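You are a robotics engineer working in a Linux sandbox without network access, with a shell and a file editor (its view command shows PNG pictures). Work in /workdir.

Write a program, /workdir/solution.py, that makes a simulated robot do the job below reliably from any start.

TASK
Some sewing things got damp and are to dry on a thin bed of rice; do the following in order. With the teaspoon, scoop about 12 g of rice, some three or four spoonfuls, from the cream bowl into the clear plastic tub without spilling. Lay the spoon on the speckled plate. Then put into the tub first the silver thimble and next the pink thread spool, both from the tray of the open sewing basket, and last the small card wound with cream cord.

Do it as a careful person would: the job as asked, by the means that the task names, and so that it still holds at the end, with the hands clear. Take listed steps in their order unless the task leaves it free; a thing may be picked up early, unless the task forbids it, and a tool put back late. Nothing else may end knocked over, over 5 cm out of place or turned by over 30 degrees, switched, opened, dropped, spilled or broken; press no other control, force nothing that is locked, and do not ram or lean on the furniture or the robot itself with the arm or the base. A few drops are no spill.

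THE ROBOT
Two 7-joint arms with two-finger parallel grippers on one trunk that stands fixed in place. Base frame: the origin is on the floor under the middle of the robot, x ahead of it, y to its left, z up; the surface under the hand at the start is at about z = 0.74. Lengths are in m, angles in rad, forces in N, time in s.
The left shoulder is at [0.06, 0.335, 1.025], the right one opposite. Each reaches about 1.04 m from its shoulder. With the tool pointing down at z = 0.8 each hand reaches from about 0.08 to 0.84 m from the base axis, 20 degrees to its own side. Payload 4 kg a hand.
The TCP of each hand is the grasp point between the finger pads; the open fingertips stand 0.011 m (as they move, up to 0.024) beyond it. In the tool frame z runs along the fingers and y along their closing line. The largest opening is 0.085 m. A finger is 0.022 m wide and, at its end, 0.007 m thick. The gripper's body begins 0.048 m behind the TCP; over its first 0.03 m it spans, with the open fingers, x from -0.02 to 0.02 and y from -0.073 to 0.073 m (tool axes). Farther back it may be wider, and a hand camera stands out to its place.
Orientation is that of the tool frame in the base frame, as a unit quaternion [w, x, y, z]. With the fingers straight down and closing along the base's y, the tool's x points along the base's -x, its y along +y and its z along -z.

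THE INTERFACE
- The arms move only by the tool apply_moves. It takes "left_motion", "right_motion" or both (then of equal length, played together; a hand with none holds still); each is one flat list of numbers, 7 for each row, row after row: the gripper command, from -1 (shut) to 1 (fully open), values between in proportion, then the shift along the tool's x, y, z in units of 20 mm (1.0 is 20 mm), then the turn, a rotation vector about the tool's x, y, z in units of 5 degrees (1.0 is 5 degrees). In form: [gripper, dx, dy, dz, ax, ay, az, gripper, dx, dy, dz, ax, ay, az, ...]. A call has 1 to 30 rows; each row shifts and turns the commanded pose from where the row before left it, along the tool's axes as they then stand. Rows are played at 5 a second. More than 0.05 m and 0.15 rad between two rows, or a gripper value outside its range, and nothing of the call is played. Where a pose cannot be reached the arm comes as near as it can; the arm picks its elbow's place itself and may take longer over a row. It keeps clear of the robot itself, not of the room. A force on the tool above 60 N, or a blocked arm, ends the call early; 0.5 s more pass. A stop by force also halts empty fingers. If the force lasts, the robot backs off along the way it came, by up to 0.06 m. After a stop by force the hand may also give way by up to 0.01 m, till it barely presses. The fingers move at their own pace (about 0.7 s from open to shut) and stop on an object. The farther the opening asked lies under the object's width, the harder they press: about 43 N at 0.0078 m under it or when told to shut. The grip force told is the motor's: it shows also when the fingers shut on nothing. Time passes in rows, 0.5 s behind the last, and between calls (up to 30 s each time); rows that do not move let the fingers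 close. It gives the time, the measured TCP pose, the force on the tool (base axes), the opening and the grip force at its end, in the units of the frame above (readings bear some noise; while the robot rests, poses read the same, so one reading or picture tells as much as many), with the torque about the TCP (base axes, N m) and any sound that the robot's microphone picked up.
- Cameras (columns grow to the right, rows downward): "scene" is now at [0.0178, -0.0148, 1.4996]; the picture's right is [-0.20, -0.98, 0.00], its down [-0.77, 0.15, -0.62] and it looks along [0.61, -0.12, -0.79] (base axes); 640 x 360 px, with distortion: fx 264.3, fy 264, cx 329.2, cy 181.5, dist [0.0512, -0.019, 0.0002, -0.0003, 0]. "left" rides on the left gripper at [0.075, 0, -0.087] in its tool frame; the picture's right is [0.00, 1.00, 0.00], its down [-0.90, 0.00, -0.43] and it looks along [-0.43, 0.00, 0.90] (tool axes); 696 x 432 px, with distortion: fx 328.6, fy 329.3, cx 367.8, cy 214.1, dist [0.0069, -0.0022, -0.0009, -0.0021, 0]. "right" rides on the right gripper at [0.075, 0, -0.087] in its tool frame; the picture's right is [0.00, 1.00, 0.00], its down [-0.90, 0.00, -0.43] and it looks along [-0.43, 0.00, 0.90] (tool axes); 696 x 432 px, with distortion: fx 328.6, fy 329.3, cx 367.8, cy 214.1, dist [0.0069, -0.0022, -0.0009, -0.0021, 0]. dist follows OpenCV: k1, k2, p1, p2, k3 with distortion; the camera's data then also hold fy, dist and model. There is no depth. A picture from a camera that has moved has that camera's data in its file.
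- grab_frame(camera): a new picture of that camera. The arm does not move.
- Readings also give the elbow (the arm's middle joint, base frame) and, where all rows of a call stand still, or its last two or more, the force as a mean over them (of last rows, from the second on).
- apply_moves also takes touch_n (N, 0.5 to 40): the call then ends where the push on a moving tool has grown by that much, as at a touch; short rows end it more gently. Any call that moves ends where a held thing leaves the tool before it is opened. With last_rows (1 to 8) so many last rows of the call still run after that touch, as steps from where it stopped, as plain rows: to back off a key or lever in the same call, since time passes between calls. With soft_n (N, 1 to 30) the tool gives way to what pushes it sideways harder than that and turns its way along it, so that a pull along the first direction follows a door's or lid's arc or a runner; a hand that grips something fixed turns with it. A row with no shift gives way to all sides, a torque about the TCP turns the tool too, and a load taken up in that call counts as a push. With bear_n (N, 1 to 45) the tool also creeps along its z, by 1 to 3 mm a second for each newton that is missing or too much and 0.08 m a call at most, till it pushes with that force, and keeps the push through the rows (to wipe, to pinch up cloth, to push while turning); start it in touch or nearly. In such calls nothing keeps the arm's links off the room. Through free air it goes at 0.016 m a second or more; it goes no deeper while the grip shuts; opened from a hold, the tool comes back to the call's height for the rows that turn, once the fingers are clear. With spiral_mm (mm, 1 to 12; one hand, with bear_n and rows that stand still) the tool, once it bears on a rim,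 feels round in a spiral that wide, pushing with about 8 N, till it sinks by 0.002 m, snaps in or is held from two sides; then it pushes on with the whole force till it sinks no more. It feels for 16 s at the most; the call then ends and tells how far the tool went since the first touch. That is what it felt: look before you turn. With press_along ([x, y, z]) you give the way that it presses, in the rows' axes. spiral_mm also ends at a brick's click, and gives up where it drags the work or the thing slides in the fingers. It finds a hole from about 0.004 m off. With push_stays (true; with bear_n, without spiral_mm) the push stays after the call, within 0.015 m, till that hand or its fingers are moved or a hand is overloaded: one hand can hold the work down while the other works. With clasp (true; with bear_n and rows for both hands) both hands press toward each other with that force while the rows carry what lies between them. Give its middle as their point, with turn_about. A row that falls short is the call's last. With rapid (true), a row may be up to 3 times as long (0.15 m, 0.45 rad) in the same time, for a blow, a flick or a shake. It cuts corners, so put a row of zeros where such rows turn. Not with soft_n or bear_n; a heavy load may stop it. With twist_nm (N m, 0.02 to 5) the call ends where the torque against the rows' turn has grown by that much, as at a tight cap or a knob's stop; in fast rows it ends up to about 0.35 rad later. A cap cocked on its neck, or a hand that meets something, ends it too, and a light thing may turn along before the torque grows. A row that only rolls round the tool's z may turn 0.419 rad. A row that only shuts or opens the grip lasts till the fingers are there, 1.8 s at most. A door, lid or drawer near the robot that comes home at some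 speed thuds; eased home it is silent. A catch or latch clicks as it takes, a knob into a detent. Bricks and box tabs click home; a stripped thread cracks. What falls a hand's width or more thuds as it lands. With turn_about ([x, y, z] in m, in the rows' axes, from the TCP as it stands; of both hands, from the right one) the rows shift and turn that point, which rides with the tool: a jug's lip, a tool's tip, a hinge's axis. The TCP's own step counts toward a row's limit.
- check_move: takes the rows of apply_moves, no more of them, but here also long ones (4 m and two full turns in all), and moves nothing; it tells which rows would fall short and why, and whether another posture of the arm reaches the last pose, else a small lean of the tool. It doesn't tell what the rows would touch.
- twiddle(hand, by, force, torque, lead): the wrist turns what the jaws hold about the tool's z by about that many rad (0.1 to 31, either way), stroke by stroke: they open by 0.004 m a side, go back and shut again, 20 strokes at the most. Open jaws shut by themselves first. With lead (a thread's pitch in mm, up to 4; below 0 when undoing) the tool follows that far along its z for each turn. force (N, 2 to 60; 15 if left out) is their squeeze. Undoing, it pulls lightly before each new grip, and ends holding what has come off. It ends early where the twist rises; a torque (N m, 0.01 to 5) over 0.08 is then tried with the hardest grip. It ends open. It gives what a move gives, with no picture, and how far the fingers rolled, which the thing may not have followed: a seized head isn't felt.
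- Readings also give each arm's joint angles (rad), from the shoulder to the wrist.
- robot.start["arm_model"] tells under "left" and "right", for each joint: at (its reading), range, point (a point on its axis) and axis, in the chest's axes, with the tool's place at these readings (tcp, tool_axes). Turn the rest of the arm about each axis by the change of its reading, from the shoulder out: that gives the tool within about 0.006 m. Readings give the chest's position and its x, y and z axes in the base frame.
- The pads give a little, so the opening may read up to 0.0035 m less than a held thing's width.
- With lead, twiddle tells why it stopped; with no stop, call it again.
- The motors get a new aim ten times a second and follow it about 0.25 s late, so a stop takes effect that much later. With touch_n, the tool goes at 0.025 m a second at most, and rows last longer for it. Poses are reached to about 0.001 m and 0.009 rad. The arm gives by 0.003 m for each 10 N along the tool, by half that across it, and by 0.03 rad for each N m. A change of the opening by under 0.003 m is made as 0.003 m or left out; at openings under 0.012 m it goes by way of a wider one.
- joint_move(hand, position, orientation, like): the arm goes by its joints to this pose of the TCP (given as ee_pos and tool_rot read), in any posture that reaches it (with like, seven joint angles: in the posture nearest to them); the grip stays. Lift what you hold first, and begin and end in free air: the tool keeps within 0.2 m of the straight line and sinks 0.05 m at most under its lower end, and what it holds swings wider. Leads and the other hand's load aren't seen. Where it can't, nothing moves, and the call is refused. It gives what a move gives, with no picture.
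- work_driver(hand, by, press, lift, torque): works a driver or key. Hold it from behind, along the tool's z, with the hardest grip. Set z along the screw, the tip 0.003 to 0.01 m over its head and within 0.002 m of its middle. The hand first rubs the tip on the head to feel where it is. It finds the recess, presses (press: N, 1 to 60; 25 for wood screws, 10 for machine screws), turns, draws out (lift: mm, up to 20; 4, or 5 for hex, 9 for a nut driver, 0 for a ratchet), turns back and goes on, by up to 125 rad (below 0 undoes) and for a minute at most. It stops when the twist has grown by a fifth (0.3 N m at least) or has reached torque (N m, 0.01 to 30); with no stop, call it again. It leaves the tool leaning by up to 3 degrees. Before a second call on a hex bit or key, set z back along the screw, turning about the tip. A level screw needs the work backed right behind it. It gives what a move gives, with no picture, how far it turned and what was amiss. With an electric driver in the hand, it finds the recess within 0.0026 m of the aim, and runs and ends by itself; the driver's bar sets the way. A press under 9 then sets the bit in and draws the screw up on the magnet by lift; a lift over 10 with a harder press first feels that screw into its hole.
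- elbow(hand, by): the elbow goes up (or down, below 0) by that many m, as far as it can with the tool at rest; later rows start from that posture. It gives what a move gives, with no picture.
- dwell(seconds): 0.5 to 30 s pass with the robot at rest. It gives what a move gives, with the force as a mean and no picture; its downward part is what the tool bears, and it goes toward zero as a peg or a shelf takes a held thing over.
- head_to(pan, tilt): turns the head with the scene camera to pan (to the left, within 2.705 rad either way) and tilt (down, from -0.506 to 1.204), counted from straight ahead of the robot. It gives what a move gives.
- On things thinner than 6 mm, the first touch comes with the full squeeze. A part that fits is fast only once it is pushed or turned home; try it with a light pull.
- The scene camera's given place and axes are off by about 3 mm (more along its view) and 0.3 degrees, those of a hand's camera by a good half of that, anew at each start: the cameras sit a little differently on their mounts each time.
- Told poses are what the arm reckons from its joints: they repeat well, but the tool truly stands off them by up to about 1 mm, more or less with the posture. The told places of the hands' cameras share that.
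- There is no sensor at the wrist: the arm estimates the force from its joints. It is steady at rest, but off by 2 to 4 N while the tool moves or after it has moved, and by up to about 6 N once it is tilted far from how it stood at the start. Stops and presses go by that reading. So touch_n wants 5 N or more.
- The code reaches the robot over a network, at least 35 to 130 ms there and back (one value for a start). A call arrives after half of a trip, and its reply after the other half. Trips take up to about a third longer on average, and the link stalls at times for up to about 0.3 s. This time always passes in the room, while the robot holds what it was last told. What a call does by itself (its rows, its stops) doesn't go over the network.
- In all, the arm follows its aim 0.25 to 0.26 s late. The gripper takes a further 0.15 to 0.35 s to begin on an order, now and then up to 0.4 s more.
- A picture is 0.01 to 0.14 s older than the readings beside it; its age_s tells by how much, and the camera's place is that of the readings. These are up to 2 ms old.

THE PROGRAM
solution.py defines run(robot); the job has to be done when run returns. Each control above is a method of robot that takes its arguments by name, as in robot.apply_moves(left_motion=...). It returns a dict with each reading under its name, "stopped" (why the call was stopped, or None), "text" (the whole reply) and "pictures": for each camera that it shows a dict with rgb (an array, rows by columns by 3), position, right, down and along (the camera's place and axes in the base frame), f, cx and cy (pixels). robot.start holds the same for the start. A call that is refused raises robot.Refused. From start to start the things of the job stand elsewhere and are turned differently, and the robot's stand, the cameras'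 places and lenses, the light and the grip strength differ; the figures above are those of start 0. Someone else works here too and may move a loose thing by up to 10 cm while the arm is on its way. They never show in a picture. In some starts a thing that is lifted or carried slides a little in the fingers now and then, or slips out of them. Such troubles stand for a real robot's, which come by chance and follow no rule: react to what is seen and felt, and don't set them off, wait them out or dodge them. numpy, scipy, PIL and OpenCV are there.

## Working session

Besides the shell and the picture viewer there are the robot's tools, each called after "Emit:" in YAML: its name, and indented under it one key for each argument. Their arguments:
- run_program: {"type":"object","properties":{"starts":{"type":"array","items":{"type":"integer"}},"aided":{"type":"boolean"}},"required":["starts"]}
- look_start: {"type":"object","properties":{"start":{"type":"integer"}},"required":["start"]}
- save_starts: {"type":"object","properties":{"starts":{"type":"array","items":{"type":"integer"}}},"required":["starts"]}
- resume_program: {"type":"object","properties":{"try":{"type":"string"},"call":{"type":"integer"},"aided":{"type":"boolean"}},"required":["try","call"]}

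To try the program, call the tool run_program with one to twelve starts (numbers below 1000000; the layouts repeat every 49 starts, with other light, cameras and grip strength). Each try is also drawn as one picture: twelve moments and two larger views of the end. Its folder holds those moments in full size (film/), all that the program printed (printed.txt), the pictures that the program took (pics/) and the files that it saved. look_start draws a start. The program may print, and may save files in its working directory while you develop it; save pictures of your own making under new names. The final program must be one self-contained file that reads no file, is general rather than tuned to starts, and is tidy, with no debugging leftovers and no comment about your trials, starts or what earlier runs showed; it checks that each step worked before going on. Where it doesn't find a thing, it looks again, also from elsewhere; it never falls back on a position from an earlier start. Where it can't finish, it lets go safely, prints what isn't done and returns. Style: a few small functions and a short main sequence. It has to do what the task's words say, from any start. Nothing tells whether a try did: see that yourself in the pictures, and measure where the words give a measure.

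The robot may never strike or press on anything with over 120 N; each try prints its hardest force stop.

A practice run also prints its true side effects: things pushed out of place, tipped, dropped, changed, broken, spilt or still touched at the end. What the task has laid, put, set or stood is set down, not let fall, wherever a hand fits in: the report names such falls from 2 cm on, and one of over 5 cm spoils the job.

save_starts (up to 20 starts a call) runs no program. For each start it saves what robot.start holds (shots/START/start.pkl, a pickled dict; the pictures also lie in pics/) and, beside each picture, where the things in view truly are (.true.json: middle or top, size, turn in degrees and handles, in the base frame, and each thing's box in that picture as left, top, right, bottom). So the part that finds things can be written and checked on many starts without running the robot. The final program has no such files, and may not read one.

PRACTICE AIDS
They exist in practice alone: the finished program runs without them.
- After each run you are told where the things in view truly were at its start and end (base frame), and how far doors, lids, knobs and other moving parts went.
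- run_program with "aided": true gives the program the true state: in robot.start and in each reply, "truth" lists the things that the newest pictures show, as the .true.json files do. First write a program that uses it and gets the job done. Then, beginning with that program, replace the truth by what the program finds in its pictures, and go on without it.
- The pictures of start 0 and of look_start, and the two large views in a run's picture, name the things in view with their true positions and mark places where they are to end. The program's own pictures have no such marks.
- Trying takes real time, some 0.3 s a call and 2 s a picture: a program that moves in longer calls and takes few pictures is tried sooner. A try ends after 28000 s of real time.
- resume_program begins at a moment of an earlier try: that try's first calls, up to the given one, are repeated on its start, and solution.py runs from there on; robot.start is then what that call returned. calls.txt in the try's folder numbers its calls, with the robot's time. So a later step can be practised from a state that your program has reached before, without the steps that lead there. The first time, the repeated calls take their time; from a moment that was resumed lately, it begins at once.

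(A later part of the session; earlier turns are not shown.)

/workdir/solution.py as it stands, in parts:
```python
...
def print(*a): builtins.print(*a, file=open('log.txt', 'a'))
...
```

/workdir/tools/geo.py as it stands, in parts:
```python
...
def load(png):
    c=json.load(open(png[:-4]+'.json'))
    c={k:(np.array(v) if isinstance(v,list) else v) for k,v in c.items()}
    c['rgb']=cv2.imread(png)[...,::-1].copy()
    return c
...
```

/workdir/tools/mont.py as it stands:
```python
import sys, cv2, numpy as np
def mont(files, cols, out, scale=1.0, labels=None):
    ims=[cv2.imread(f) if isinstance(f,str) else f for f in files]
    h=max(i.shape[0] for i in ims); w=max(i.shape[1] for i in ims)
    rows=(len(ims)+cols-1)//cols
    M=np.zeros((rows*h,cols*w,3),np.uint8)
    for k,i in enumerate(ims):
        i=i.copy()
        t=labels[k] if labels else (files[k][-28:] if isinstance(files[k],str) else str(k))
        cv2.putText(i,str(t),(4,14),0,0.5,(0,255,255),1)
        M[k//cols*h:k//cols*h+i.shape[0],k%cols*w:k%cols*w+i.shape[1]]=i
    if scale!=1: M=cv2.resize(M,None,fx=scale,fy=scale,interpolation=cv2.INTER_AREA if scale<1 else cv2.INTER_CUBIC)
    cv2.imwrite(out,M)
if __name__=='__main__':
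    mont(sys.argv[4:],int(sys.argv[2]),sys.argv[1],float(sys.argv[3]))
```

```bash
cd /workdir && ls -la . dev tools runs && cat dev/p1_geom.py dev/p2_vision.py
```

```text
.:
total 48
drwxr-xr-x  9 agent agent 4096 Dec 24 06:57 .
drwxr-xr-x 22 root  root  4096 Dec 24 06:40 ..
drwxr-xr-x  2 agent agent 4096 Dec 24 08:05 dev
drwxr-xr-x  2 agent agent 4096 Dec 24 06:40 pics
drwxr-xr-x 25 agent agent 4096 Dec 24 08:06 runs
drwxr-xr-x 62 agent agent 4096 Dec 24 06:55 shots
-rw-r--r--  1 agent agent 8384 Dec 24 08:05 solution.py
drwxr-xr-x  3 agent agent 4096 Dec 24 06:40 start0
drwxr-xr-x  2 agent agent 4096 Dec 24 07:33 tools
drwxr-xr-x  2 agent agent 4096 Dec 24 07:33 view

dev:
total 84
drwxr-xr-x 2 agent agent  4096 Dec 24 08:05 .
drwxr-xr-x 9 agent agent  4096 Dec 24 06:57 ..
-rw-r--r-- 1 agent agent  2929 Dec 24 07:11 base.py
-rw-r--r-- 1 agent agent   962 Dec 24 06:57 e1.py
-rw-r--r-- 1 agent agent  1333 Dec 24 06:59 e2.py
-rw-r--r-- 1 agent agent  1443 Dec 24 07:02 e3.py
-rw-r--r-- 1 agent agent  2495 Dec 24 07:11 e4.py
-rw-r--r-- 1 agent agent 10216 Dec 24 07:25 e5.py
-rw-r--r-- 1 agent agent  1254 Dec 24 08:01 load.py
-rw-r--r-- 1 agent agent  2102 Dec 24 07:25 p1_geom.py
-rw-r--r-- 1 agent agent  6080 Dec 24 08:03 p2_vision.py
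-rw-r--r-- 1 agent agent  3389 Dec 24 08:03 p3_shapes.py
-rw-r--r-- 1 agent agent  1003 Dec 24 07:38 t1.py
-rw-r--r-- 1 agent agent  1292 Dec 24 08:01 t2.py
-rw-r--r-- 1 agent agent   885 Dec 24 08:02 t3.py
-rw-r--r-- 1 agent agent  2231 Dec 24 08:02 t4.py
-rw-r--r-- 1 agent agent  1769 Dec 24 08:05 t5.py
-rw-r--r-- 1 agent agent  1205 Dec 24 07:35 t_hand.py

runs:
total 100
drwxr-xr-x 25 agent agent 4096 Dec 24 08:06 .
drwxr-xr-x  9 agent agent 4096 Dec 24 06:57 ..
drwxr-xr-x  4 agent agent 4096 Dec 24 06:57 004_start0
drwxr-xr-x  4 agent agent 4096 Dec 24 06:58 005_start0
drwxr-xr-x  4 agent agent 4096 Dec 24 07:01 006_start0
drwxr-xr-x  4 agent agent 4096 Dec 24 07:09 007_start0
drwxr-xr-x  4 agent agent 4096 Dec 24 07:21 008_start4
drwxr-xr-x  4 agent agent 4096 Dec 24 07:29 009_start1
drwxr-xr-x  4 agent agent 4096 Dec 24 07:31 009_start2
drwxr-xr-x  4 agent agent 4096 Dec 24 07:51 010_start10
drwxr-xr-x  4 agent agent 4096 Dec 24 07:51 010_start11
drwxr-xr-x  4 agent agent 4096 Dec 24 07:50 010_start12
drwxr-xr-x  4 agent agent 4096 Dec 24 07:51 010_start13
drwxr-xr-x  4 agent agent 4096 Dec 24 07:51 010_start14
drwxr-xr-x  4 agent agent 4096 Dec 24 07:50 010_start3
drwxr-xr-x  4 agent agent 4096 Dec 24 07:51 010_start32
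drwxr-xr-x  4 agent agent 4096 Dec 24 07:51 010_start5
drwxr-xr-x  4 agent agent 4096 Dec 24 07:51 010_start6
drwxr-xr-x  4 agent agent 4096 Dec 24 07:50 010_start7
drwxr-xr-x  4 agent agent 4096 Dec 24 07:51 010_start8
drwxr-xr-x  4 agent agent 4096 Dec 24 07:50 010_start9
drwxr-xr-x  4 agent agent 4096 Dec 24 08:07 011_start15
drwxr-xr-x  4 agent agent 4096 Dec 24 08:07 011_start16
drwxr-xr-x  4 agent agent 4096 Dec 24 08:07 011_start6
drwxr-xr-x  4 agent agent 4096 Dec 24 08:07 011_start8

tools:
total 24
drwxr-xr-x 2 agent agent 4096 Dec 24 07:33 .
drwxr-xr-x 9 agent agent 4096 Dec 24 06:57 ..
-rw-r--r-- 1 agent agent 1386 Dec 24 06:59 geo.py
-rw-r--r-- 1 agent agent  154 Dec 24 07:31 log.sh
-rw-r--r-- 1 agent agent  799 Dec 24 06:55 mont.py
-rw-r--r-- 1 agent agent  278 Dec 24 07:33 vp.py
import itertools

import cv2
import numpy as np
from scipy.optimize import minimize
from scipy.spatial.transform import Rotation

TABLE = 0.74
SHOULDERS = {"left": (0.06, 0.335, 1.025), "right": (0.06, -0.335, 1.025)}
LEAST_YAW = {"left": 150.0, "right": -115.0}    # where the last joint's range begins
ARM_SPAN = 0.722                                # shoulder to wrist, elbow still a little bent
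HAND_LENGTH = 0.31                              # wrist to TCP
LENS = np.array([0.075, 0.0, -0.087])           # hand camera in the tool frame


class Trouble(Exception):
    """A step did not work out."""


# ---------------------------------------------------------------- poses (4 x 4, angles in degrees)

def frame(point=(0, 0, 0), yaw=0.0, pitch=0.0, roll=0.0):
    pose = np.eye(4)
    pose[:3, :3] = Rotation.from_euler("ZYX", [yaw, pitch, roll], degrees=True).as_matrix()
    pose[:3, 3] = point
    return pose


def hand(point, yaw, lean=0.0):
    """Fingers down, camera side towards yaw, fingers leaning to that side by lean."""
    return frame(point, yaw, -lean, 180.0)


def apply(pose, points):
    return np.asarray(points, float) @ pose[:3, :3].T + pose[:3, 3]


def raised(pose, height):
    return frame((0, 0, height)) @ pose


def pinned(pose, own_point, place):
    """The pose shifted so that its own_point lies at place."""
    return frame(np.asarray(place) - apply(pose, own_point)) @ pose


def heading(pose):
    return np.degrees(np.arctan2(pose[1, 0], pose[0, 0]))


def wrap(angle, least=-180.0):
    return (angle - least) % 360.0 + least


def turn_between(a, b):
    return Rotation.from_matrix(a[:3, :3].T @ b[:3, :3]).as_rotvec()


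def gap_between(a, b):
    return np.linalg.norm(a[:3, 3] - b[:3, 3])


def blend(a, b, part):
    pose = np.eye(4)
    pose[:3, :3] = a[:3, :3] @ Rotation.from_rotvec(part * turn_between(a, b)).as_matrix()
    pose[:3, 3] = a[:3, 3] + part * (b[:3, 3] - a[:3, 3])
    return pose


def tip_depth(opening):
    """How far the fingertips stand beyond the TCP."""
    return np.sqrt(0.0575 ** 2 - (opening / 2 - 0.0055) ** 2) - 0.0335



# ---------------------------------------------------------------- pictures

def project(picture, points):
    rays = (points - picture["position"]) @ np.array([picture[k] for k in ("right", "down", "along")]).T
    x, y = np.moveaxis(rays[..., :2] / np.maximum(rays[..., 2:], 1e-3), -1, 0).clip(-1.6, 1.6)
    k1, k2, p1, p2, _ = picture["dist"]
    r = x * x + y * y
    gain = 1 + r * (k1 + r * k2)
    u = picture["cx"] + picture["f"] * (x * gain + 2 * p1 * x * y + p2 * (r + 2 * x * x))
    v = picture["cy"] + picture["fy"] * (y * gain + 2 * p2 * x * y + p1 * (r + 2 * y * y))
    return np.stack([u, v], -1).astype(np.float32)


def prepared(picture, pose, opening):
    """The picture with its log brightness and a mask that leaves out the fingers."""
    rgb = picture["rgb"].astype(np.float32)
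    free = np.ones(rgb.shape[:2], np.float32)
    inner, tip = opening / 2 - 0.002, tip_depth(opening)
    pad = [(x, y, z) for x in (-0.012, 0.013) for y in (inner, inner + 0.013) for z in (tip + 0.002, tip - 0.04)]
    links = [(x, y, z) for x in (-0.02, 0.021) for y, z in
             ((inner, tip - 0.04), (inner + 0.032, tip - 0.046), (0.073, -0.075), (0.0, -0.075))]
    for part, side in itertools.product((pad, links), (1, -1)):
        corners = project(picture, apply(pose, np.array(part) * (1, side, 1)))
        cv2.fillConvexPoly(free, cv2.convexHull(corners.astype(np.int32)), 0)
    return dict(picture, free=free, light=np.log(rgb @ np.float32([0.2, 0.3, 0.5]) + 15))


def lattice(origin, count, cell, height=0.0):
    """A square of points in the plane of origin, x along the rows and y along the columns."""
    x, y = np.mgrid[-count:count + 1, -count:count + 1] * cell
    return apply(origin, np.stack([x, y, np.full_like(x, height)], -1))


def sample(picture, layer, points):
    return cv2.remap(picture[layer], project(picture, points), None, cv2.INTER_LINEAR)


def edge_field(pictures, points, faint):
    """Layers over all pictures: rise of light (2), edge of either sign (2), edge strength, seen at all."""
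    total = np.zeros((6, *points.shape[:2]), np.float32)
    for picture in pictures:
        free = cv2.erode(sample(picture, "free", points), np.ones((5, 5)))
        gx, gy = np.gradient(cv2.GaussianBlur(sample(picture, "light", points), (0, 0), 0.8))
        gx, gy = (gx, gy) / np.sqrt(gx * gx + gy * gy + faint * faint)
        total += free * np.array([gx, gy, gx * gx - gy * gy, 2 * gx * gy, gx * gx + gy * gy, free])
    return total / np.maximum(total[5], 1)


def turned_marks(marks, yaw, cell):
    """The cells that the marks fall on at that yaw, and what they ask of the edge field's layers."""
    normal, (light, edge, calm) = marks[:, 3] + np.radians(yaw), marks[:, 4:].T
    wanted = [light * np.cos(normal), light * np.sin(normal), edge * np.cos(2 * normal), edge * np.sin(2 * normal), -calm]
    return np.round(apply(frame(yaw=yaw), marks[:, :3])[:, :2] / cell).astype(int), np.array(wanted)


def score_maps(pictures, shape, guess, steps, yaws, cell, layer):
    """For each yaw, the fit at each cell within steps of guess; heights are taken in steps of layer."""
    size = int(np.linalg.norm(shape["marks"][:, :2], axis=1).max() / cell) + 2
    levels = np.round(shape["marks"][:, 2] / layer)
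    scores = np.zeros((len(yaws), 2 * steps + 1, 2 * steps + 1), np.float32)
    for marks in (shape["marks"][levels == level] for level in set(levels)):
        field = edge_field(pictures, lattice(guess, steps + size, cell, marks[:, 2].mean()), shape["faint"])
        for score, yaw in zip(scores, yaws):
            cells, wanted = turned_marks(marks, yaw, cell)
            for k in np.flatnonzero(wanted.any(1)):
                stencil = np.zeros((2 * size + 1, 2 * size + 1), np.float32)
                np.add.at(stencil, tuple(cells.T + size), wanted[k])
                score += cv2.matchTemplate(field[k], stencil, cv2.TM_CCORR)
    return scores


def peaks(pictures, shape, guess, reach, yaws, cell, layer, count):
    """The poses in the plane of guess at which the shape fits best."""
    steps = int(reach / cell)
    scores = score_maps(pictures, shape, guess, steps, yaws, cell, layer)
    for _ in range(count):
        turn, row, column = np.unravel_index(scores.argmax(), scores.shape)
        yield guess @ frame(((row - steps) * cell, (column - steps) * cell, 0), yaws[turn])
        scores[np.abs(wrap(yaws - yaws[turn])) < 50, max(row - 7, 0):row + 8, max(column - 7, 0):column + 8] = -np.inf


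def quality(pictures, shape, pose):
    """How well the worse half of the shape's outline is borne out; 0 if too little of it is in view."""
    marks, cell = shape["marks"], shape["cell"]
    cells, wanted = turned_marks(marks, 0, cell)
    size, levels = np.abs(cells).max() + 3, np.round(marks[:, 2] / 0.003) * 0.003
    values = np.zeros((6, len(marks)))
    for z in set(levels):
        field = edge_field(pictures, lattice(pose, size, cell, z), shape["faint"])
        values[:, levels == z] = field[(slice(None), *(cells[levels == z].T + size))]
    weights = np.abs(marks[:, 4:6]).sum(1)
    fits, outline = (values[:5] * wanted).sum(0), (weights > 0) & (values[5] > 0.5)
    if outline.sum() < 0.55 * (weights > 0).sum():
        return 0.0
    parts = np.sort([part.mean() for part in np.array_split(fits[outline] / weights[outline], 12)])
    return float(parts[:6].mean() + fits[weights == 0].sum() / weights.sum())


def refine(pictures, shape, guess, reach=0.005):
    """(quality, pose) of the shape close to guess."""
    yaws = np.linspace(-6, 6, 9) if shape["period"] else np.zeros(1)
    pose = next(peaks(pictures, shape, guess, reach, yaws, shape["cell"], 0.006, 1))
    return quality(pictures, shape, pose), pose


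def search(pictures, shape, guess, reach, count=10):
    """Likely (quality, pose) of the shape within reach of guess, the best first."""
    rough = peaks(pictures, shape, guess, reach, np.arange(0, shape["period"] or 1, 6.0), 2 * shape["cell"], 0.04, count)
    return sorted((refine(pictures, shape, pose) for pose in rough), key=lambda found: -found[0])
```

```bash
cd /workdir && cat dev/p3_shapes.py dev/load.py dev/t2.py
```

```text
# ---------------------------------------------------------------- what the things look like

def ring(radius, z, half=(0.0, 0.0)):
    """A circle, or with half a rectangle with corners of that radius, counter-clockwise."""
    a = np.radians(np.arange(2.5, 365, 5))
    unit = np.c_[np.cos(a), np.sin(a)]
    return np.c_[radius * unit + np.sign(unit) * half, np.full(len(a), z)]


def marks(line, light=0.0, edge=0.0, calm=0.0, shift=0.0):
    """Marks along a line (shifted to its right), weighted for: lighter on its left, any edge, no edge."""
    line = np.asarray(line, float)
    run = np.r_[0, np.cumsum(np.linalg.norm(np.diff(line, axis=0), axis=1))]
    points = np.transpose([np.interp(np.arange(0.0005, run[-1], 0.001), run, column) for column in line.T])
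    dx, dy, _ = np.gradient(points, axis=0).T
    normal = np.arctan2(dx, -dy)
    points[:, :2] -= shift * np.c_[np.cos(normal), np.sin(normal)]
    return np.c_[points, normal, np.full((len(points), 3), (light, edge, calm))]


def stripe(line, width, light=0.0, edge=0.0):
    return np.r_[marks(line, light, edge, shift=width / 2), marks(line, -light, edge, shift=-width / 2)]


def shape(cell, faint, least, period, *parts):
    """Grid size, edge strength that counts as faint, least score, yaw after which it looks the same."""
    return dict(cell=cell, faint=faint, least=least, period=period, marks=np.concatenate(parts))


# The spoon's right edge from the handle's end to the tip, as it lies on a table.
SPOON_SIDE = np.array([(-70, 0, 1.5), (-69, -3, 1.5), (-65, -4.4, 1), (-56, -4.4, 1), (-40, -3.8, 3), (-20, -3.1, 7),
                       (0, -2.4, 10), (18, -2.2, 12), (25, -3.5, 11), (29, -8.5, 11), (34, -12, 11), (40, -14, 11),
                       (46, -14.4, 11), (53, -13.2, 11), (60, -10.6, 11), (66, -6.8, 11), (69, -3.5, 11),
                       (70, 0, 11)]) / 1000
SPOON_OUTLINE = np.r_[SPOON_SIDE, SPOON_SIDE[-2::-1] * (1, -1, 1)]

SHAPES = {
    "bowl": shape(0.0015, 0.06, 0.5, 0, marks(ring(0.075, 0.067), light=1)),
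    "plate": shape(0.002, 0.06, 0.5, 0, marks(ring(0.108, 0.025), light=1)),
    "tub": shape(0.0012, 0.05, 0.45, 180, marks(ring(0.011, 0.05, (0.034, 0.054)), light=1)),
    "glass": shape(0.0012, 0.02, 0.2, 0, marks(ring(0.0432, 0.148), light=0.5, edge=0.5), marks(ring(0.028, 0.008), edge=0.7)),
    "tray": shape(0.001, 0.04, 0.4, 360, marks(ring(0.002, 0.026, (0.131, 0.088)), light=0.5),
                  stripe(ring(0.005, 0.026, (0.117, 0.0755)), 0.0033, edge=0.5),
                  stripe([(0, -0.08, 0.026), (0, 0.08, 0.026)], 0.0037, edge=1),
                  stripe([(-0.12, 0, 0.026), (0, 0, 0.026)], 0.0037, edge=1)),
    "spoon": shape(0.001, 0.05, 0.35, 360, marks(SPOON_OUTLINE[:9], edge=0.6), marks(SPOON_OUTLINE[8:-8], edge=1.3),
                   marks(SPOON_OUTLINE[-9:], edge=0.6), marks(SPOON_OUTLINE, calm=0.5, shift=0.008)),
    "card": shape(0.001, 0.06, 0.35, 180, marks(ring(0.005, 0.016, (0.0245, 0.025)), light=1),
                  *[stripe([(x, -0.02, 0.028), (x, 0.02, 0.028)], 0.0035, -0.4) for x in np.arange(-2.5, 3) * 0.0086]),
    "spool": shape(0.0006, 0.03, 0.5, 0, marks(ring(0.0145, 0.03), light=1), marks(ring(0.0035, 0.03), light=-3)),
    "thimble": shape(0.0005, 0.01, 0.25, 0, marks(ring(0.0062, 0.021), edge=1), marks(ring(0.0094, 0.0), edge=0.5),
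                     marks(ring(0.0025, 0.021), calm=0.5)),
}
import sys,pickle,glob,time,os
sys.path.insert(0,'/workdir/tools')
from mont import mont
for _p in sorted(glob.glob('/workdir/dev/p[0-9]_*.py')):
    exec(compile(open(_p).read(),_p,'exec'))
np.set_printoptions(precision=4,suppress=True,linewidth=170)
NAMES={'bowl':'cereal bowl','tub':'notions tub','plate':'plate','glass':'drinking glass','spoon':'teaspoon','card':'card of piping cord','spool':'thread spool','thimble':'thimble'}
def V(f):
    d=pickle.load(open(f,'rb'))
    p={k:(np.array(v) if isinstance(v,list) else v) for k,v in d['pic'].items()}
    p=prepared(p,d['pose'],d['opening']);p.update(known=d.get('known'),truth=d.get('truth'),pose=d['pose'],file=f,tag=d['tag'],opening=d['opening'])
    return p
def Vs(pat): return [V(f) for f in sorted(glob.glob(pat))]
def overlay(p,sh,pose,zoom=None):
    im=p['rgb'][...,::-1].copy()
    uv=project(p,apply(pose,sh['marks'][sh['marks'][:,6]==0,:3]))
    if zoom:
        c=uv.mean(0);r=max(np.abs(uv-c).max()*1.5,20);s=zoom/2/r
        im=cv2.warpAffine(im,np.float32([[s,0,zoom/2-c[0]*s],[0,s,zoom/2-c[1]*s]]),(zoom,zoom),flags=cv2.INTER_CUBIC)
        uv=(uv-c)*s+zoom/2
    for u,v in uv[::2]:
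        cv2.circle(im,(int(round(u)),int(round(v))),1 if zoom else 0,(0,255,0),-1)
    return im
exec(open('dev/load.py').read())
names=sys.argv[1].split(',')
for run in sorted(glob.glob('runs/010_*'))[int(sys.argv[2])::int(sys.argv[3])]:
    vs=Vs(f'{run}/v0[0-8]*.pkl');K=V(f'{run}/v13_thimble.pkl')['known']
    off=np.array(K['cereal bowl']['centre'])-(.59,-.2,0)
    out=[]
    for n in names:
        sh=SHAPES[n];t=time.time()
        tr=K.get(NAMES.get(n),{})
        if n=='tray': g,r,p=frame((.69,.33,.81)),.15,vs[:4];tr=dict(centre=off+(.69,.319,0),yaw=0)
        elif n in('spool','thimble'): g,r,p=frame(off*[1,1,0]+(.69,.319,.81)),.12,vs[2:4]
        else: g,r,p=frame((.55,-.2,TABLE)),.42,vs[4:]
        if n=='spool': tr=dict(centre=off+(.785,.35,0),yaw=0)
        f=search(p,sh,g,r)
        d=[np.linalg.norm(q[:2,3]-tr['centre'][:2])<.012 and (sh['period']!=360 or abs(wrap(heading(q)-tr['yaw']))<20) for s,q in f]
        good=[x for x,y in zip(f,d) if y];bad=[x for x,y in zip(f,d) if not y]
        e=(good[0][1][:2,3]-tr['centre'][:2])*1000 if good else (99,99)
        ey=wrap(heading(good[0][1])-tr['yaw']+(90 if n=='tub' else 0),-90)%180 if good and sh['period'] else 0
        out.append('%s %.2f/%.2f (%+.0f %+.0f %+.0f) %.0fs'%(n,good[0][0] if good else 0,bad[0][0] if bad else 0,*e,(ey+90)%180-90,time.time()-t))
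    print(run[-8:],' | '.join(out),flush=True)
```

```bash
cd /workdir && cat dev/e5.py; cat dev/e4.py | head -120; cat tools/vp.py tools/mont.py tools/log.sh
```

```text
import pickle
class Lost(Trouble): pass

class Arm:
    def __init__(self, robot, side):
        self.robot, self.side, self.grip, self.holding = robot, side, 1.0, False
        self.note(robot.start)

    def note(self, reply):
        self.reply = reply
        w, x, y, z = reply[self.side + "_tool_rot"]
        self.pose = frame(reply[self.side + "_ee_pos"])
        self.pose[:3, :3] = Rotation.from_quat([x, y, z, w]).as_matrix()
        self.opening = reply[self.side + "_finger_gap"]

    def play(self, rows, **stops):
        for first in range(0, len(rows), 30):
            flat = [float(v) for row in rows[first:first + 30] for v in row]
            self.note(self.robot.apply_moves(**{self.side + "_motion": flat}, **stops))
            r = self.reply
            extra = [l for l in r['text'].split('\n') if not l.startswith(('time', 'left_', 'right_', 'chest', 'head pan', 'left joints', 'right joints', 'stops so'))]
            print('  ', r['time'], self.side, np.round(self.pose[:3, 3], 4), 'gap', self.opening, r[self.side + '_gripper_force'], 'q', r[self.side + '_joint angles'], 'elb', r[self.side + '_elbow'], extra or '')
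            if self.holding and self.opening < 0.003:
                self.holding = False
                raise Lost()
            if self.reply["stopped"]:
                return False
        return True

    def follow(self, poses, step=0.04, turn=0.13, **stops):
        rows, last = [], self.pose
        for pose in poses:
            spin = turn_between(last, pose)
            count = int(max(gap_between(last, pose) / step, np.linalg.norm(spin) / turn)) + 1
            shift = (pose[:3, 3] - last[:3, 3]) / count
            for k in range(count):
                axes = blend(last, pose, k / count)[:3, :3]
                rows.append([self.grip, *(shift @ axes / 0.02), *(np.degrees(spin) / count / 5)])
            last = pose
        return self.play(rows, **stops)

    def yaw(self, pose):
        return wrap(np.degrees(np.arctan2(pose[0, 1], -pose[1, 1])), LEAST_YAW[self.side])

    def sweep(self, a, b):
        ya, yb = self.yaw(a), self.yaw(b)
        n = int(max(gap_between(a, b) / 0.035, abs(ya - yb) / 7)) + 1
        out = []
        for part in np.arange(1, n + 1) / n:
            pose = frame(yaw=ya + part * (yb - ya)) @ blend(frame(yaw=-ya) @ a, frame(yaw=-yb) @ b, part)
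            pose[:3, 3] = a[:3, 3] + part * (b[:3, 3] - a[:3, 3])
            out.append(pose)
        return out

    def travel(self, goal, z=0):
        a = raised(self.pose, max(0, z - self.pose[2, 3])); b = raised(goal, max(0, z - goal[2, 3]))
        return self.follow([a] + self.sweep(a, b) + [goal])

    def fingers(self, opening):
        self.grip = float(np.clip(opening / 0.0425 - 1, -1, 1))
        self.holding = False
        self.play([[self.grip, 0, 0, 0, 0, 0, 0]])
        self.holding = opening == 0 and self.opening > 0.003

    def look(self, tag):
        r = self.robot.grab_frame(camera=self.side)
        pic = r['pictures'][self.side]
        for t in r['truth']:
            k = t['name']
            if k == 'thread spool':
                if k in KNOWN and np.linalg.norm(np.array(t['centre']) - KNOWN[k]['centre']) > 0.02 and any(np.linalg.norm(np.array(t['centre']) - o) < 0.02 for o in OTHER): continue
                if k not in KNOWN: continue
            if k in KNOWN and np.linalg.norm(np.array(t['centre']) - KNOWN[k]['centre']) > 0.002 or k in KNOWN and abs(KNOWN[k].get('tilt', 0) - t.get('tilt', 0)) > 2:
                print('   CHANGE', k, KNOWN[k]['centre'], '->', t['centre'], t.get('yaw'), t.get('tilt'), 'in tool', np.round(apply(np.linalg.inv(self.pose), t['centre']), 4))
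            KNOWN[k] = t
        pickle.dump(dict(pic=pic, truth=r['truth'], known=dict(KNOWN), pose=self.pose, opening=self.opening, tag=tag), open('v%02d_%s.pkl' % (next(COUNT), tag), 'wb'))
        return r

KNOWN, OTHER, COUNT = {}, [], itertools.count()

def view(target, yaw, lean, distance):
    a = np.radians(15)
    return pinned(hand((0, 0, 0), yaw, lean), LENS + distance * np.array([-np.sin(a), 0, np.cos(a)]), target)

def centre(name): return np.array(KNOWN[name]['centre'])

def pick(arm, name, yaw, lean, width, bite, floor, z):
    for k in range(4):
        c = centre(name)
        arm.travel(view(c, yaw, lean, 0.19), z if k == 0 else 0)
        arm.look(name.split()[-1] + '_' + arm.side)
        if np.linalg.norm(centre(name) - c) < 0.004: break
    arm.fingers(min(0.085, width + 0.012))
    c = centre(name)
    g = pinned(hand((0, 0, 0), yaw, lean), (0, 0, tip_depth(width)), (c[0], c[1], floor + bite))
    arm.follow([raised(g, 0.035)])
    arm.look(name.split()[-1] + '_near')
    arm.follow([g], step=0.005, touch_n=6)
    arm.fingers(0)
    arm.follow([raised(g, 0.05)], step=0.015)
    arm.look(name.split()[-1] + '_held')

def place(arm, name, xy, yaw, lean, width, bite, floor, z):
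    g = pinned(hand((0, 0, 0), yaw, lean), (0, 0, tip_depth(width)), (*xy, floor + bite))
    arm.travel(raised(g, 0.06), z)
    arm.look(name.split()[-1] + '_over')
    arm.follow([raised(g, 0.015)], step=0.01)
    arm.follow([raised(g, -0.004)], step=0.003, touch_n=5)
    print('   touch at', np.round(arm.pose[:3, 3] - g[:3, 3], 4))
    arm.fingers(arm.opening + 0.007)
    arm.follow([raised(g, 0.07)], step=0.015)

def tub_place(arm, name, dx, dy, width, bite):
    t = centre('notions tub')
    place(arm, name, (t[0] + dx, t[1] + dy), 0, 20, width, bite, 0.743, 0.88)
    arm.fingers(0.085)
    arm.travel(view(t, 0, 20, 0.22))
    arm.look('tub')

def run(robot):
    L, R = Arm(robot, 'left'), Arm(robot, 'right')
    for t in robot.start['truth']:
        if t['name'] != 'thread spool': KNOWN[t['name']] = t
    L.follow([raised(L.pose, max(0, 1.09 - L.pose[2, 3]))])
    for y in (0.0, -0.2, -0.4):
        R.travel(pinned(hand((0, 0, 0), 90, 25), LENS, (0.53, y - 0.03, 1.15)), 1.04)
        R.look('survey')
    R.travel(pinned(hand((0, 0, 0), 90, 5), LENS, (0.53, -0.42, 1.15)))
    R.look('survey')
    spools = []
    for x in (0.45, 0.62, 0.75):
        L.travel(pinned(hand((0, 0, 0), 360, 25), LENS, (x, 0.33, 1.15)))
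        spools += [t for t in L.look('tray')['truth'] if t['name'] == 'thread spool']
    KNOWN['thread spool'] = max(spools, key=lambda t: t['centre'][0])
    OTHER[:] = [t['centre'] for t in spools if t['centre'][0] < centre('thread spool')[0] - 0.03]
    park = hand((0.58, 0.36, 1.12), 360, 15)
    L.travel(park)
    for attempt in range(3):
        try:
            for k in range(4):
                c = centre('teaspoon'); sy = KNOWN['teaspoon']['yaw']
                yaw = sy if -70 < wrap(sy, -115) < 200 else sy + 180
                lean = 25 if yaw == sy and np.linalg.norm(apply(frame(c, sy), (-0.09, 0, 0))[:2] - centre('drinking glass')[:2]) > 0.14 else 0
                R.travel(view(c, yaw, 15, 0.28), 0.97)
                R.look('spoon')
                if np.linalg.norm(centre('teaspoon') - c) < 0.004: break
            R.fingers(0.025)
            g = frame((c[0], c[1], TABLE), sy) @ pinned(hand((0, 0, 0), yaw - sy, lean), (-0.011 if lean else 0, 0, 0.024), (-0.026 if lean else -0.019, 0, 0.0007))
            R.follow([raised(g, 0.06)]); R.look('spoon_hover')
            R.follow([raised(g, 0.018)]); R.look('spoon_near')
            R.follow([g], step=0.003, touch_n=6)
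            R.fingers(0)
            R.look('spoon_grip')
            off = np.linalg.inv(frame((c[0], c[1], TABLE), sy)) @ R.pose
            for name in ('cereal bowl', 'notions tub', 'cereal bowl', 'plate'):
                t = centre(name)
                goal = frame((t[0] - 0.03 * (name != 'plate'), t[1] - 0.03 * (name != 'plate'), 0.84), 45) @ off
                if name == 'notions tub' and not lean: continue
                R.travel(goal, 0.95 if R.pose[2, 3] < 0.8 else 0); R.look('spoon_held')
            t = centre('plate')
            goal = frame((t[0], t[1], 0.748), 45) @ off
            R.follow([raised(goal, 0.02)])
            R.follow([raised(goal, -0.005)], step=0.003, touch_n=5)
            print('   touch at', np.round(R.pose[:3, 3] - goal[:3, 3], 4))
            R.fingers(0.025)
            R.follow([raised(goal, 0.1)]); R.look('spoon_laid')
            R.fingers(0.085)
            break
        except Lost:
            print('LOST spoon'); R.look('lost'); R.travel(raised(R.pose, 0.1)); R.look('lost'); R.fingers(0.085)
    rest = hand((0.5, -0.2, 0.97), 0, 20)
    R.travel(rest, 0.97)
    free = [(x, y) for x in (0.36, 0.42, 0.48, 0.54) for y in (-0.02, 0.04, 0.1)]
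    spot = max(free, key=lambda p: min(0.12, np.linalg.norm(centre('card of piping cord')[:2] - p)) + min(0.16, np.linalg.norm(centre('drinking glass')[:2] - p)) + 0.1 * p[1])
    for name, yaw, lean, width, bite, dx, dy in (('thimble', 270, 0, 0.018, 0.009, -0.016, 0.036), ('thread spool', 360, 18, 0.029, 0.012, 0.021, 0.031)):
        try:
            if name == 'thimble' and centre(name)[0] > 0.75: yaw, lean = 300, 15
            pick(L, name, yaw, lean, width, bite, 0.81, 1.04 if False else 0)
            L.travel(hand((0.45, 0.31, 0.94), 360, lean), 0.94)
            place(L, name, spot, 360, lean, width, bite, TABLE, 0.94)
            L.fingers(0.085)
            L.travel(view(centre(name), 360, lean, 0.19)); L.look('laid')
            L.travel(hand((0.47, 0.32, 1.0), 360, 15), 1.0)
            L.travel(hand((0.62, 0.35, 1.0), 360, 15), 1.0)
            pick(R, name, 0, 20, width, bite + 0.002, TABLE, 0.97)
            tub_place(R, name, dx, dy, width, bite + 0.002)
            R.travel(rest)
        except Lost:
            print('LOST', name)
            for A in (L, R):
                if A.grip < 0:
                    A.look('lost'); A.fingers(0.085); A.travel(view(centre(name), A.yaw(A.pose), 20, 0.28), 0.95); A.look('lost')
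            L.travel(hand((0.62, 0.35, 1.0), 360, 15), 1.03); R.travel(rest, 0.97)
    try:
        name = 'card of piping cord'
        pick(R, name, wrap(2 * KNOWN[name]['yaw'], -120) / 2, 20, 0.06, 0.013, TABLE, 0.97)
        tub_place(R, name, 0, -0.016, 0.06, 0.013)
    except Lost:
        print('LOST card'); R.look('lost'); R.fingers(0.085); R.travel(view(centre(name), 0, 20, 0.28), 0.95); R.look('lost')
def run(robot):
    L, R = Arm(robot, 'left'), Arm(robot, 'right')
    sp = thing(robot.start, 'teaspoon')[0]
    L.go([L.p[0], L.p[1], 1.12], hand_R(200))
    L.go([0.5, 0.32, 1.15], hand_R(270))
    yaw, beta = sp['yaw'], 25
    u = rz(yaw)[:, 0]
    c = np.array([*sp['centre'][:2], 0.74])
    H = hand_R(yaw, beta)
    p = c - 0.036 * u - H @ np.array([-0.011, 0, 0.024])
    R.go([0.42, -0.15, 1.05], hand_R(90))
    R.go([p[0], p[1], 1.0], H)
    R.fingers(0.025)
    R.go(p + 0.01 * UP, H)
    R.go(p - 0.006 * UP, H, step=0.002, touch_n=5)
    R.go(p + 0.0005 * UP, H)
    R.fingers(0)
    R.go(p + 0.2 * UP, H)
    H0 = hand_R(0, beta)
    tip_t = np.array([-0.011, 0, 0.024]) + H0.T @ np.array([0.106, 0, 0.0105])
    def pose(tip, yaw, pitch, extra=np.eye(3)):
        H = extra @ hand_R(yaw, beta - pitch)
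        return np.array(tip) - H @ tip_t, H
    B = np.array([0.59, -0.2, 0])
    R.go(*pose(B + 0.94 * UP, 60, 0))
    R.shot('empty')
    path = [(-0.025, 0.765, 58), (-0.015, 0.755, 52), (0, 0.754, 44), (0.02, 0.755, 38), (0.035, 0.759, 31.5), (0.045, 0.766, 26.5), (0.053, 0.776, 21), (0.058, 0.79, 14.5), (0.06, 0.81, 5), (0.055, 0.825, 0)]
    spots = [(x, y) for x in (0.58, 0.72) for y in (-0.36, -0.46, -0.56)]
    for k, yaw in enumerate([60, 105, 35, 80, 130, 55]):
        u = rz(yaw)[:, 0]
        def P(x, z, pitch): return pose(B + x * u + z * UP, yaw, pitch)
        R.go(*P(-0.03, 0.83, 58))
        R.play(R.rows([P(-0.03, 0.78, 60)], 0.02) , )
        R.play(R.rows([P(*w) for w in path], 0.006, 0.05))
        R.shot('load%d' % k); print(thing(R.last, 'teaspoon')[0]['tilt'])
        x, y = spots[k]
        R.play(R.rows([pose([x - 0.05, y, 0.84], 90, 0), pose([x - 0.05, y, 0.765], 90, 10)], 0.025, 0.1))
        R.play(R.rows([pose([x - 0.04, y, 0.755], 90, 25), pose([x + 0.04, y, 0.755], 90, 62)], 0.006, 0.05))
        R.go(*pose([x, y, 0.84], 90, 40))
    R.go(*pose([0.38, -0.48, 0.82], 90, 0))
    R.go(*pose([0.38, -0.48, 0.775], 90, 0), step=0.01)
    R.fingers(0.085)
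    R.go(R.p + 0.05 * UP)
    for k, (x, y) in enumerate(spots):
        H = hand_R(90, 25.5)
        R.go(np.array([x, y, 0.89]) - H @ np.array([0.075, 0, -0.087]) - [0, 0.015, 0], H)
        R.shot('spot%d' % k)
    R.go([0.6, -0.25, 0.9], hand_R(90)); R.shot('bowl')
    R.fingers(0)
    for d in (0, 0.02, 0.035):
        R.go([0.59, -0.2 + d, 0.81], hand_R(0))
        R.go([0.59, -0.2 + d, 0.765], hand_R(0), step=0.003, touch_n=5)
    R.go([0.59, -0.2, 0.9], hand_R(0))
import sys,pickle,glob,cv2
sys.path.insert(0,'/workdir/tools')
from mont import mont
out,cols,scale=sys.argv[1],int(sys.argv[2]),float(sys.argv[3])
fs=sys.argv[4:]
mont([pickle.load(open(f,'rb'))['pic']['rgb'][...,::-1].copy() for f in fs],cols,out,scale,[f[-30:] for f in fs])
import sys, cv2, numpy as np
def mont(files, cols, out, scale=1.0, labels=None):
    ims=[cv2.imread(f) if isinstance(f,str) else f for f in files]
    h=max(i.shape[0] for i in ims); w=max(i.shape[1] for i in ims)
    rows=(len(ims)+cols-1)//cols
    M=np.zeros((rows*h,cols*w,3),np.uint8)
    for k,i in enumerate(ims):
        i=i.copy()
        t=labels[k] if labels else (files[k][-28:] if isinstance(files[k],str) else str(k))
        cv2.putText(i,str(t),(4,14),0,0.5,(0,255,255),1)
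        M[k//cols*h:k//cols*h+i.shape[0],k%cols*w:k%cols*w+i.shape[1]]=i
    if scale!=1: M=cv2.resize(M,None,fx=scale,fy=scale,interpolation=cv2.INTER_AREA if scale<1 else cv2.INTER_CUBIC)
    cv2.imwrite(out,M)
if __name__=='__main__':
    mont(sys.argv[4:],int(sys.argv[2]),sys.argv[1],float(sys.argv[3]))
sed -E "s/ q \[[^]]*\]//; s/ elb \[[^]]*\]//; s/: the force on the tool changed.*//; s/'hardest press of base, trunk or arm so far/'HP/" $1 | cut -c1-170
```

View /workdir/start0/pics/000_scene.png

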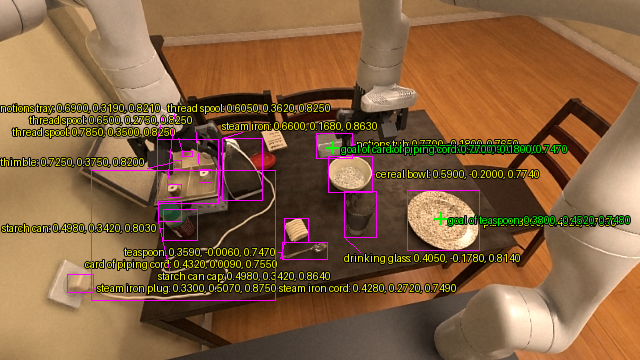

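```bash
cd /workdir && ls runs/011_start6 && python tools/vp.py view/s.png 3 0.75 runs/011_start6/v0[02468]*.pkl runs/011_start6/v1[024]*.pkl; cat dev/t5.py; python - <<'E'
import json
for t in json.load(open('shots/0/pics/000_scene.true.json')) if False else []: print(t)
import glob
print(glob.glob('shots/0/*'),glob.glob('shots/0/pics/*'))
E
```

```text
calls.txt
film
film.png
log.txt
pics
printed.txt
solution.py
v00_survey.pkl
v01_survey.pkl
v02_survey.pkl
v03_survey.pkl
v04_survey.pkl
v05_survey.pkl
v06_survey.pkl
v07_survey.pkl
v08_survey.pkl
v09_survey.pkl
v10_survey.pkl
v11_survey.pkl
v12_survey.pkl
v13_survey.pkl
v14_survey.pkl
v15_survey.pkl
exec(open('dev/load.py').read())
from scipy import ndimage
def mark_bare(pictures):
    colours = [np.log(cv2.blur(p["rgb"].astype(np.float32), (3, 3)) + 8) for p in pictures]
    mix = np.float32([[1/3, 1/3, 1/3], [1, -1, 0], [0, 1, -1]]).T
    for picture, colour in zip(pictures, colours):
        tone = colour @ mix
        yield tone
ims=[]
for run in ('010_start6','010_start8','010_start32'):
    vs=Vs(f'runs/{run}/v0[0-8]*.pkl')
    tones=list(mark_bare(vs))
    pts=lattice(frame((.5,-.1,TABLE)),25,.01)
    for p,t in zip(vs,tones):
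        p['tone']=t
    for cam in (vs[:4],vs[4:]):
        s=np.concatenate([sample(p,'tone',pts)[sample(p,'free',pts)>.99] for p in cam])
        med=np.median(s,0);print(run,med,np.percentile(s,[10,25,75,90],axis=0).T-med[:,None])
        for p in cam:
            d=p['tone']-med
            bare=(d[...,0]<.55)&(np.abs(d[...,1])<.09)&(np.abs(d[...,2])<.09)&(p['free']>0)
            bare=cv2.morphologyEx(bare.astype(np.uint8),cv2.MORPH_OPEN,np.ones((5,5)))
            lab,n=ndimage.label(bare);sz=np.bincount(lab.ravel());sz[0]=0
            p['bare']=(sz[lab]>8000).astype(np.float32)
    for p in (vs[0],vs[2],vs[4],vs[5]):
        ims.append(cv2.resize((p['rgb'][...,::-1]*(1+p['bare'][...,None]*[0,1,0])).clip(0,255).astype(np.uint8),None,fx=.6,fy=.6))
    H=np.zeros((141,141));B=None
    for z in np.arange(0.004,.28,.02):
        pts=lattice(frame((.55,0,TABLE)),70,.01,z)
        free=sum(sample(p,'bare',pts) for p in vs)>.9
        if B is None: B=free;col=~free
        col=col&~free
        H[col]=z+.02
    im=cv2.applyColorMap((H/.3*255).astype(np.uint8),cv2.COLORMAP_JET)[::-1,::-1][20:-25]
    ims.append(cv2.resize(im,None,fx=2.9,fy=2.7,interpolation=cv2.INTER_NEAREST))
mont(ims,5,'view/a.png',.92)
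['shots/0/start.pkl', 'shots/0/pics'] ['shots/0/pics/000_scene.png', 'shots/0/pics/000_left.json', 'shots/0/pics/000_left.png', 'shots/0/pics/000_scene.json', 'shots/0/pics/000_scene.true.json', 'shots/0/pics/000_right.true.json', 'shots/0/pics/000_right.png', 'shots/0/pics/000_left.true.json', 'shots/0/pics/000_right.json']
```

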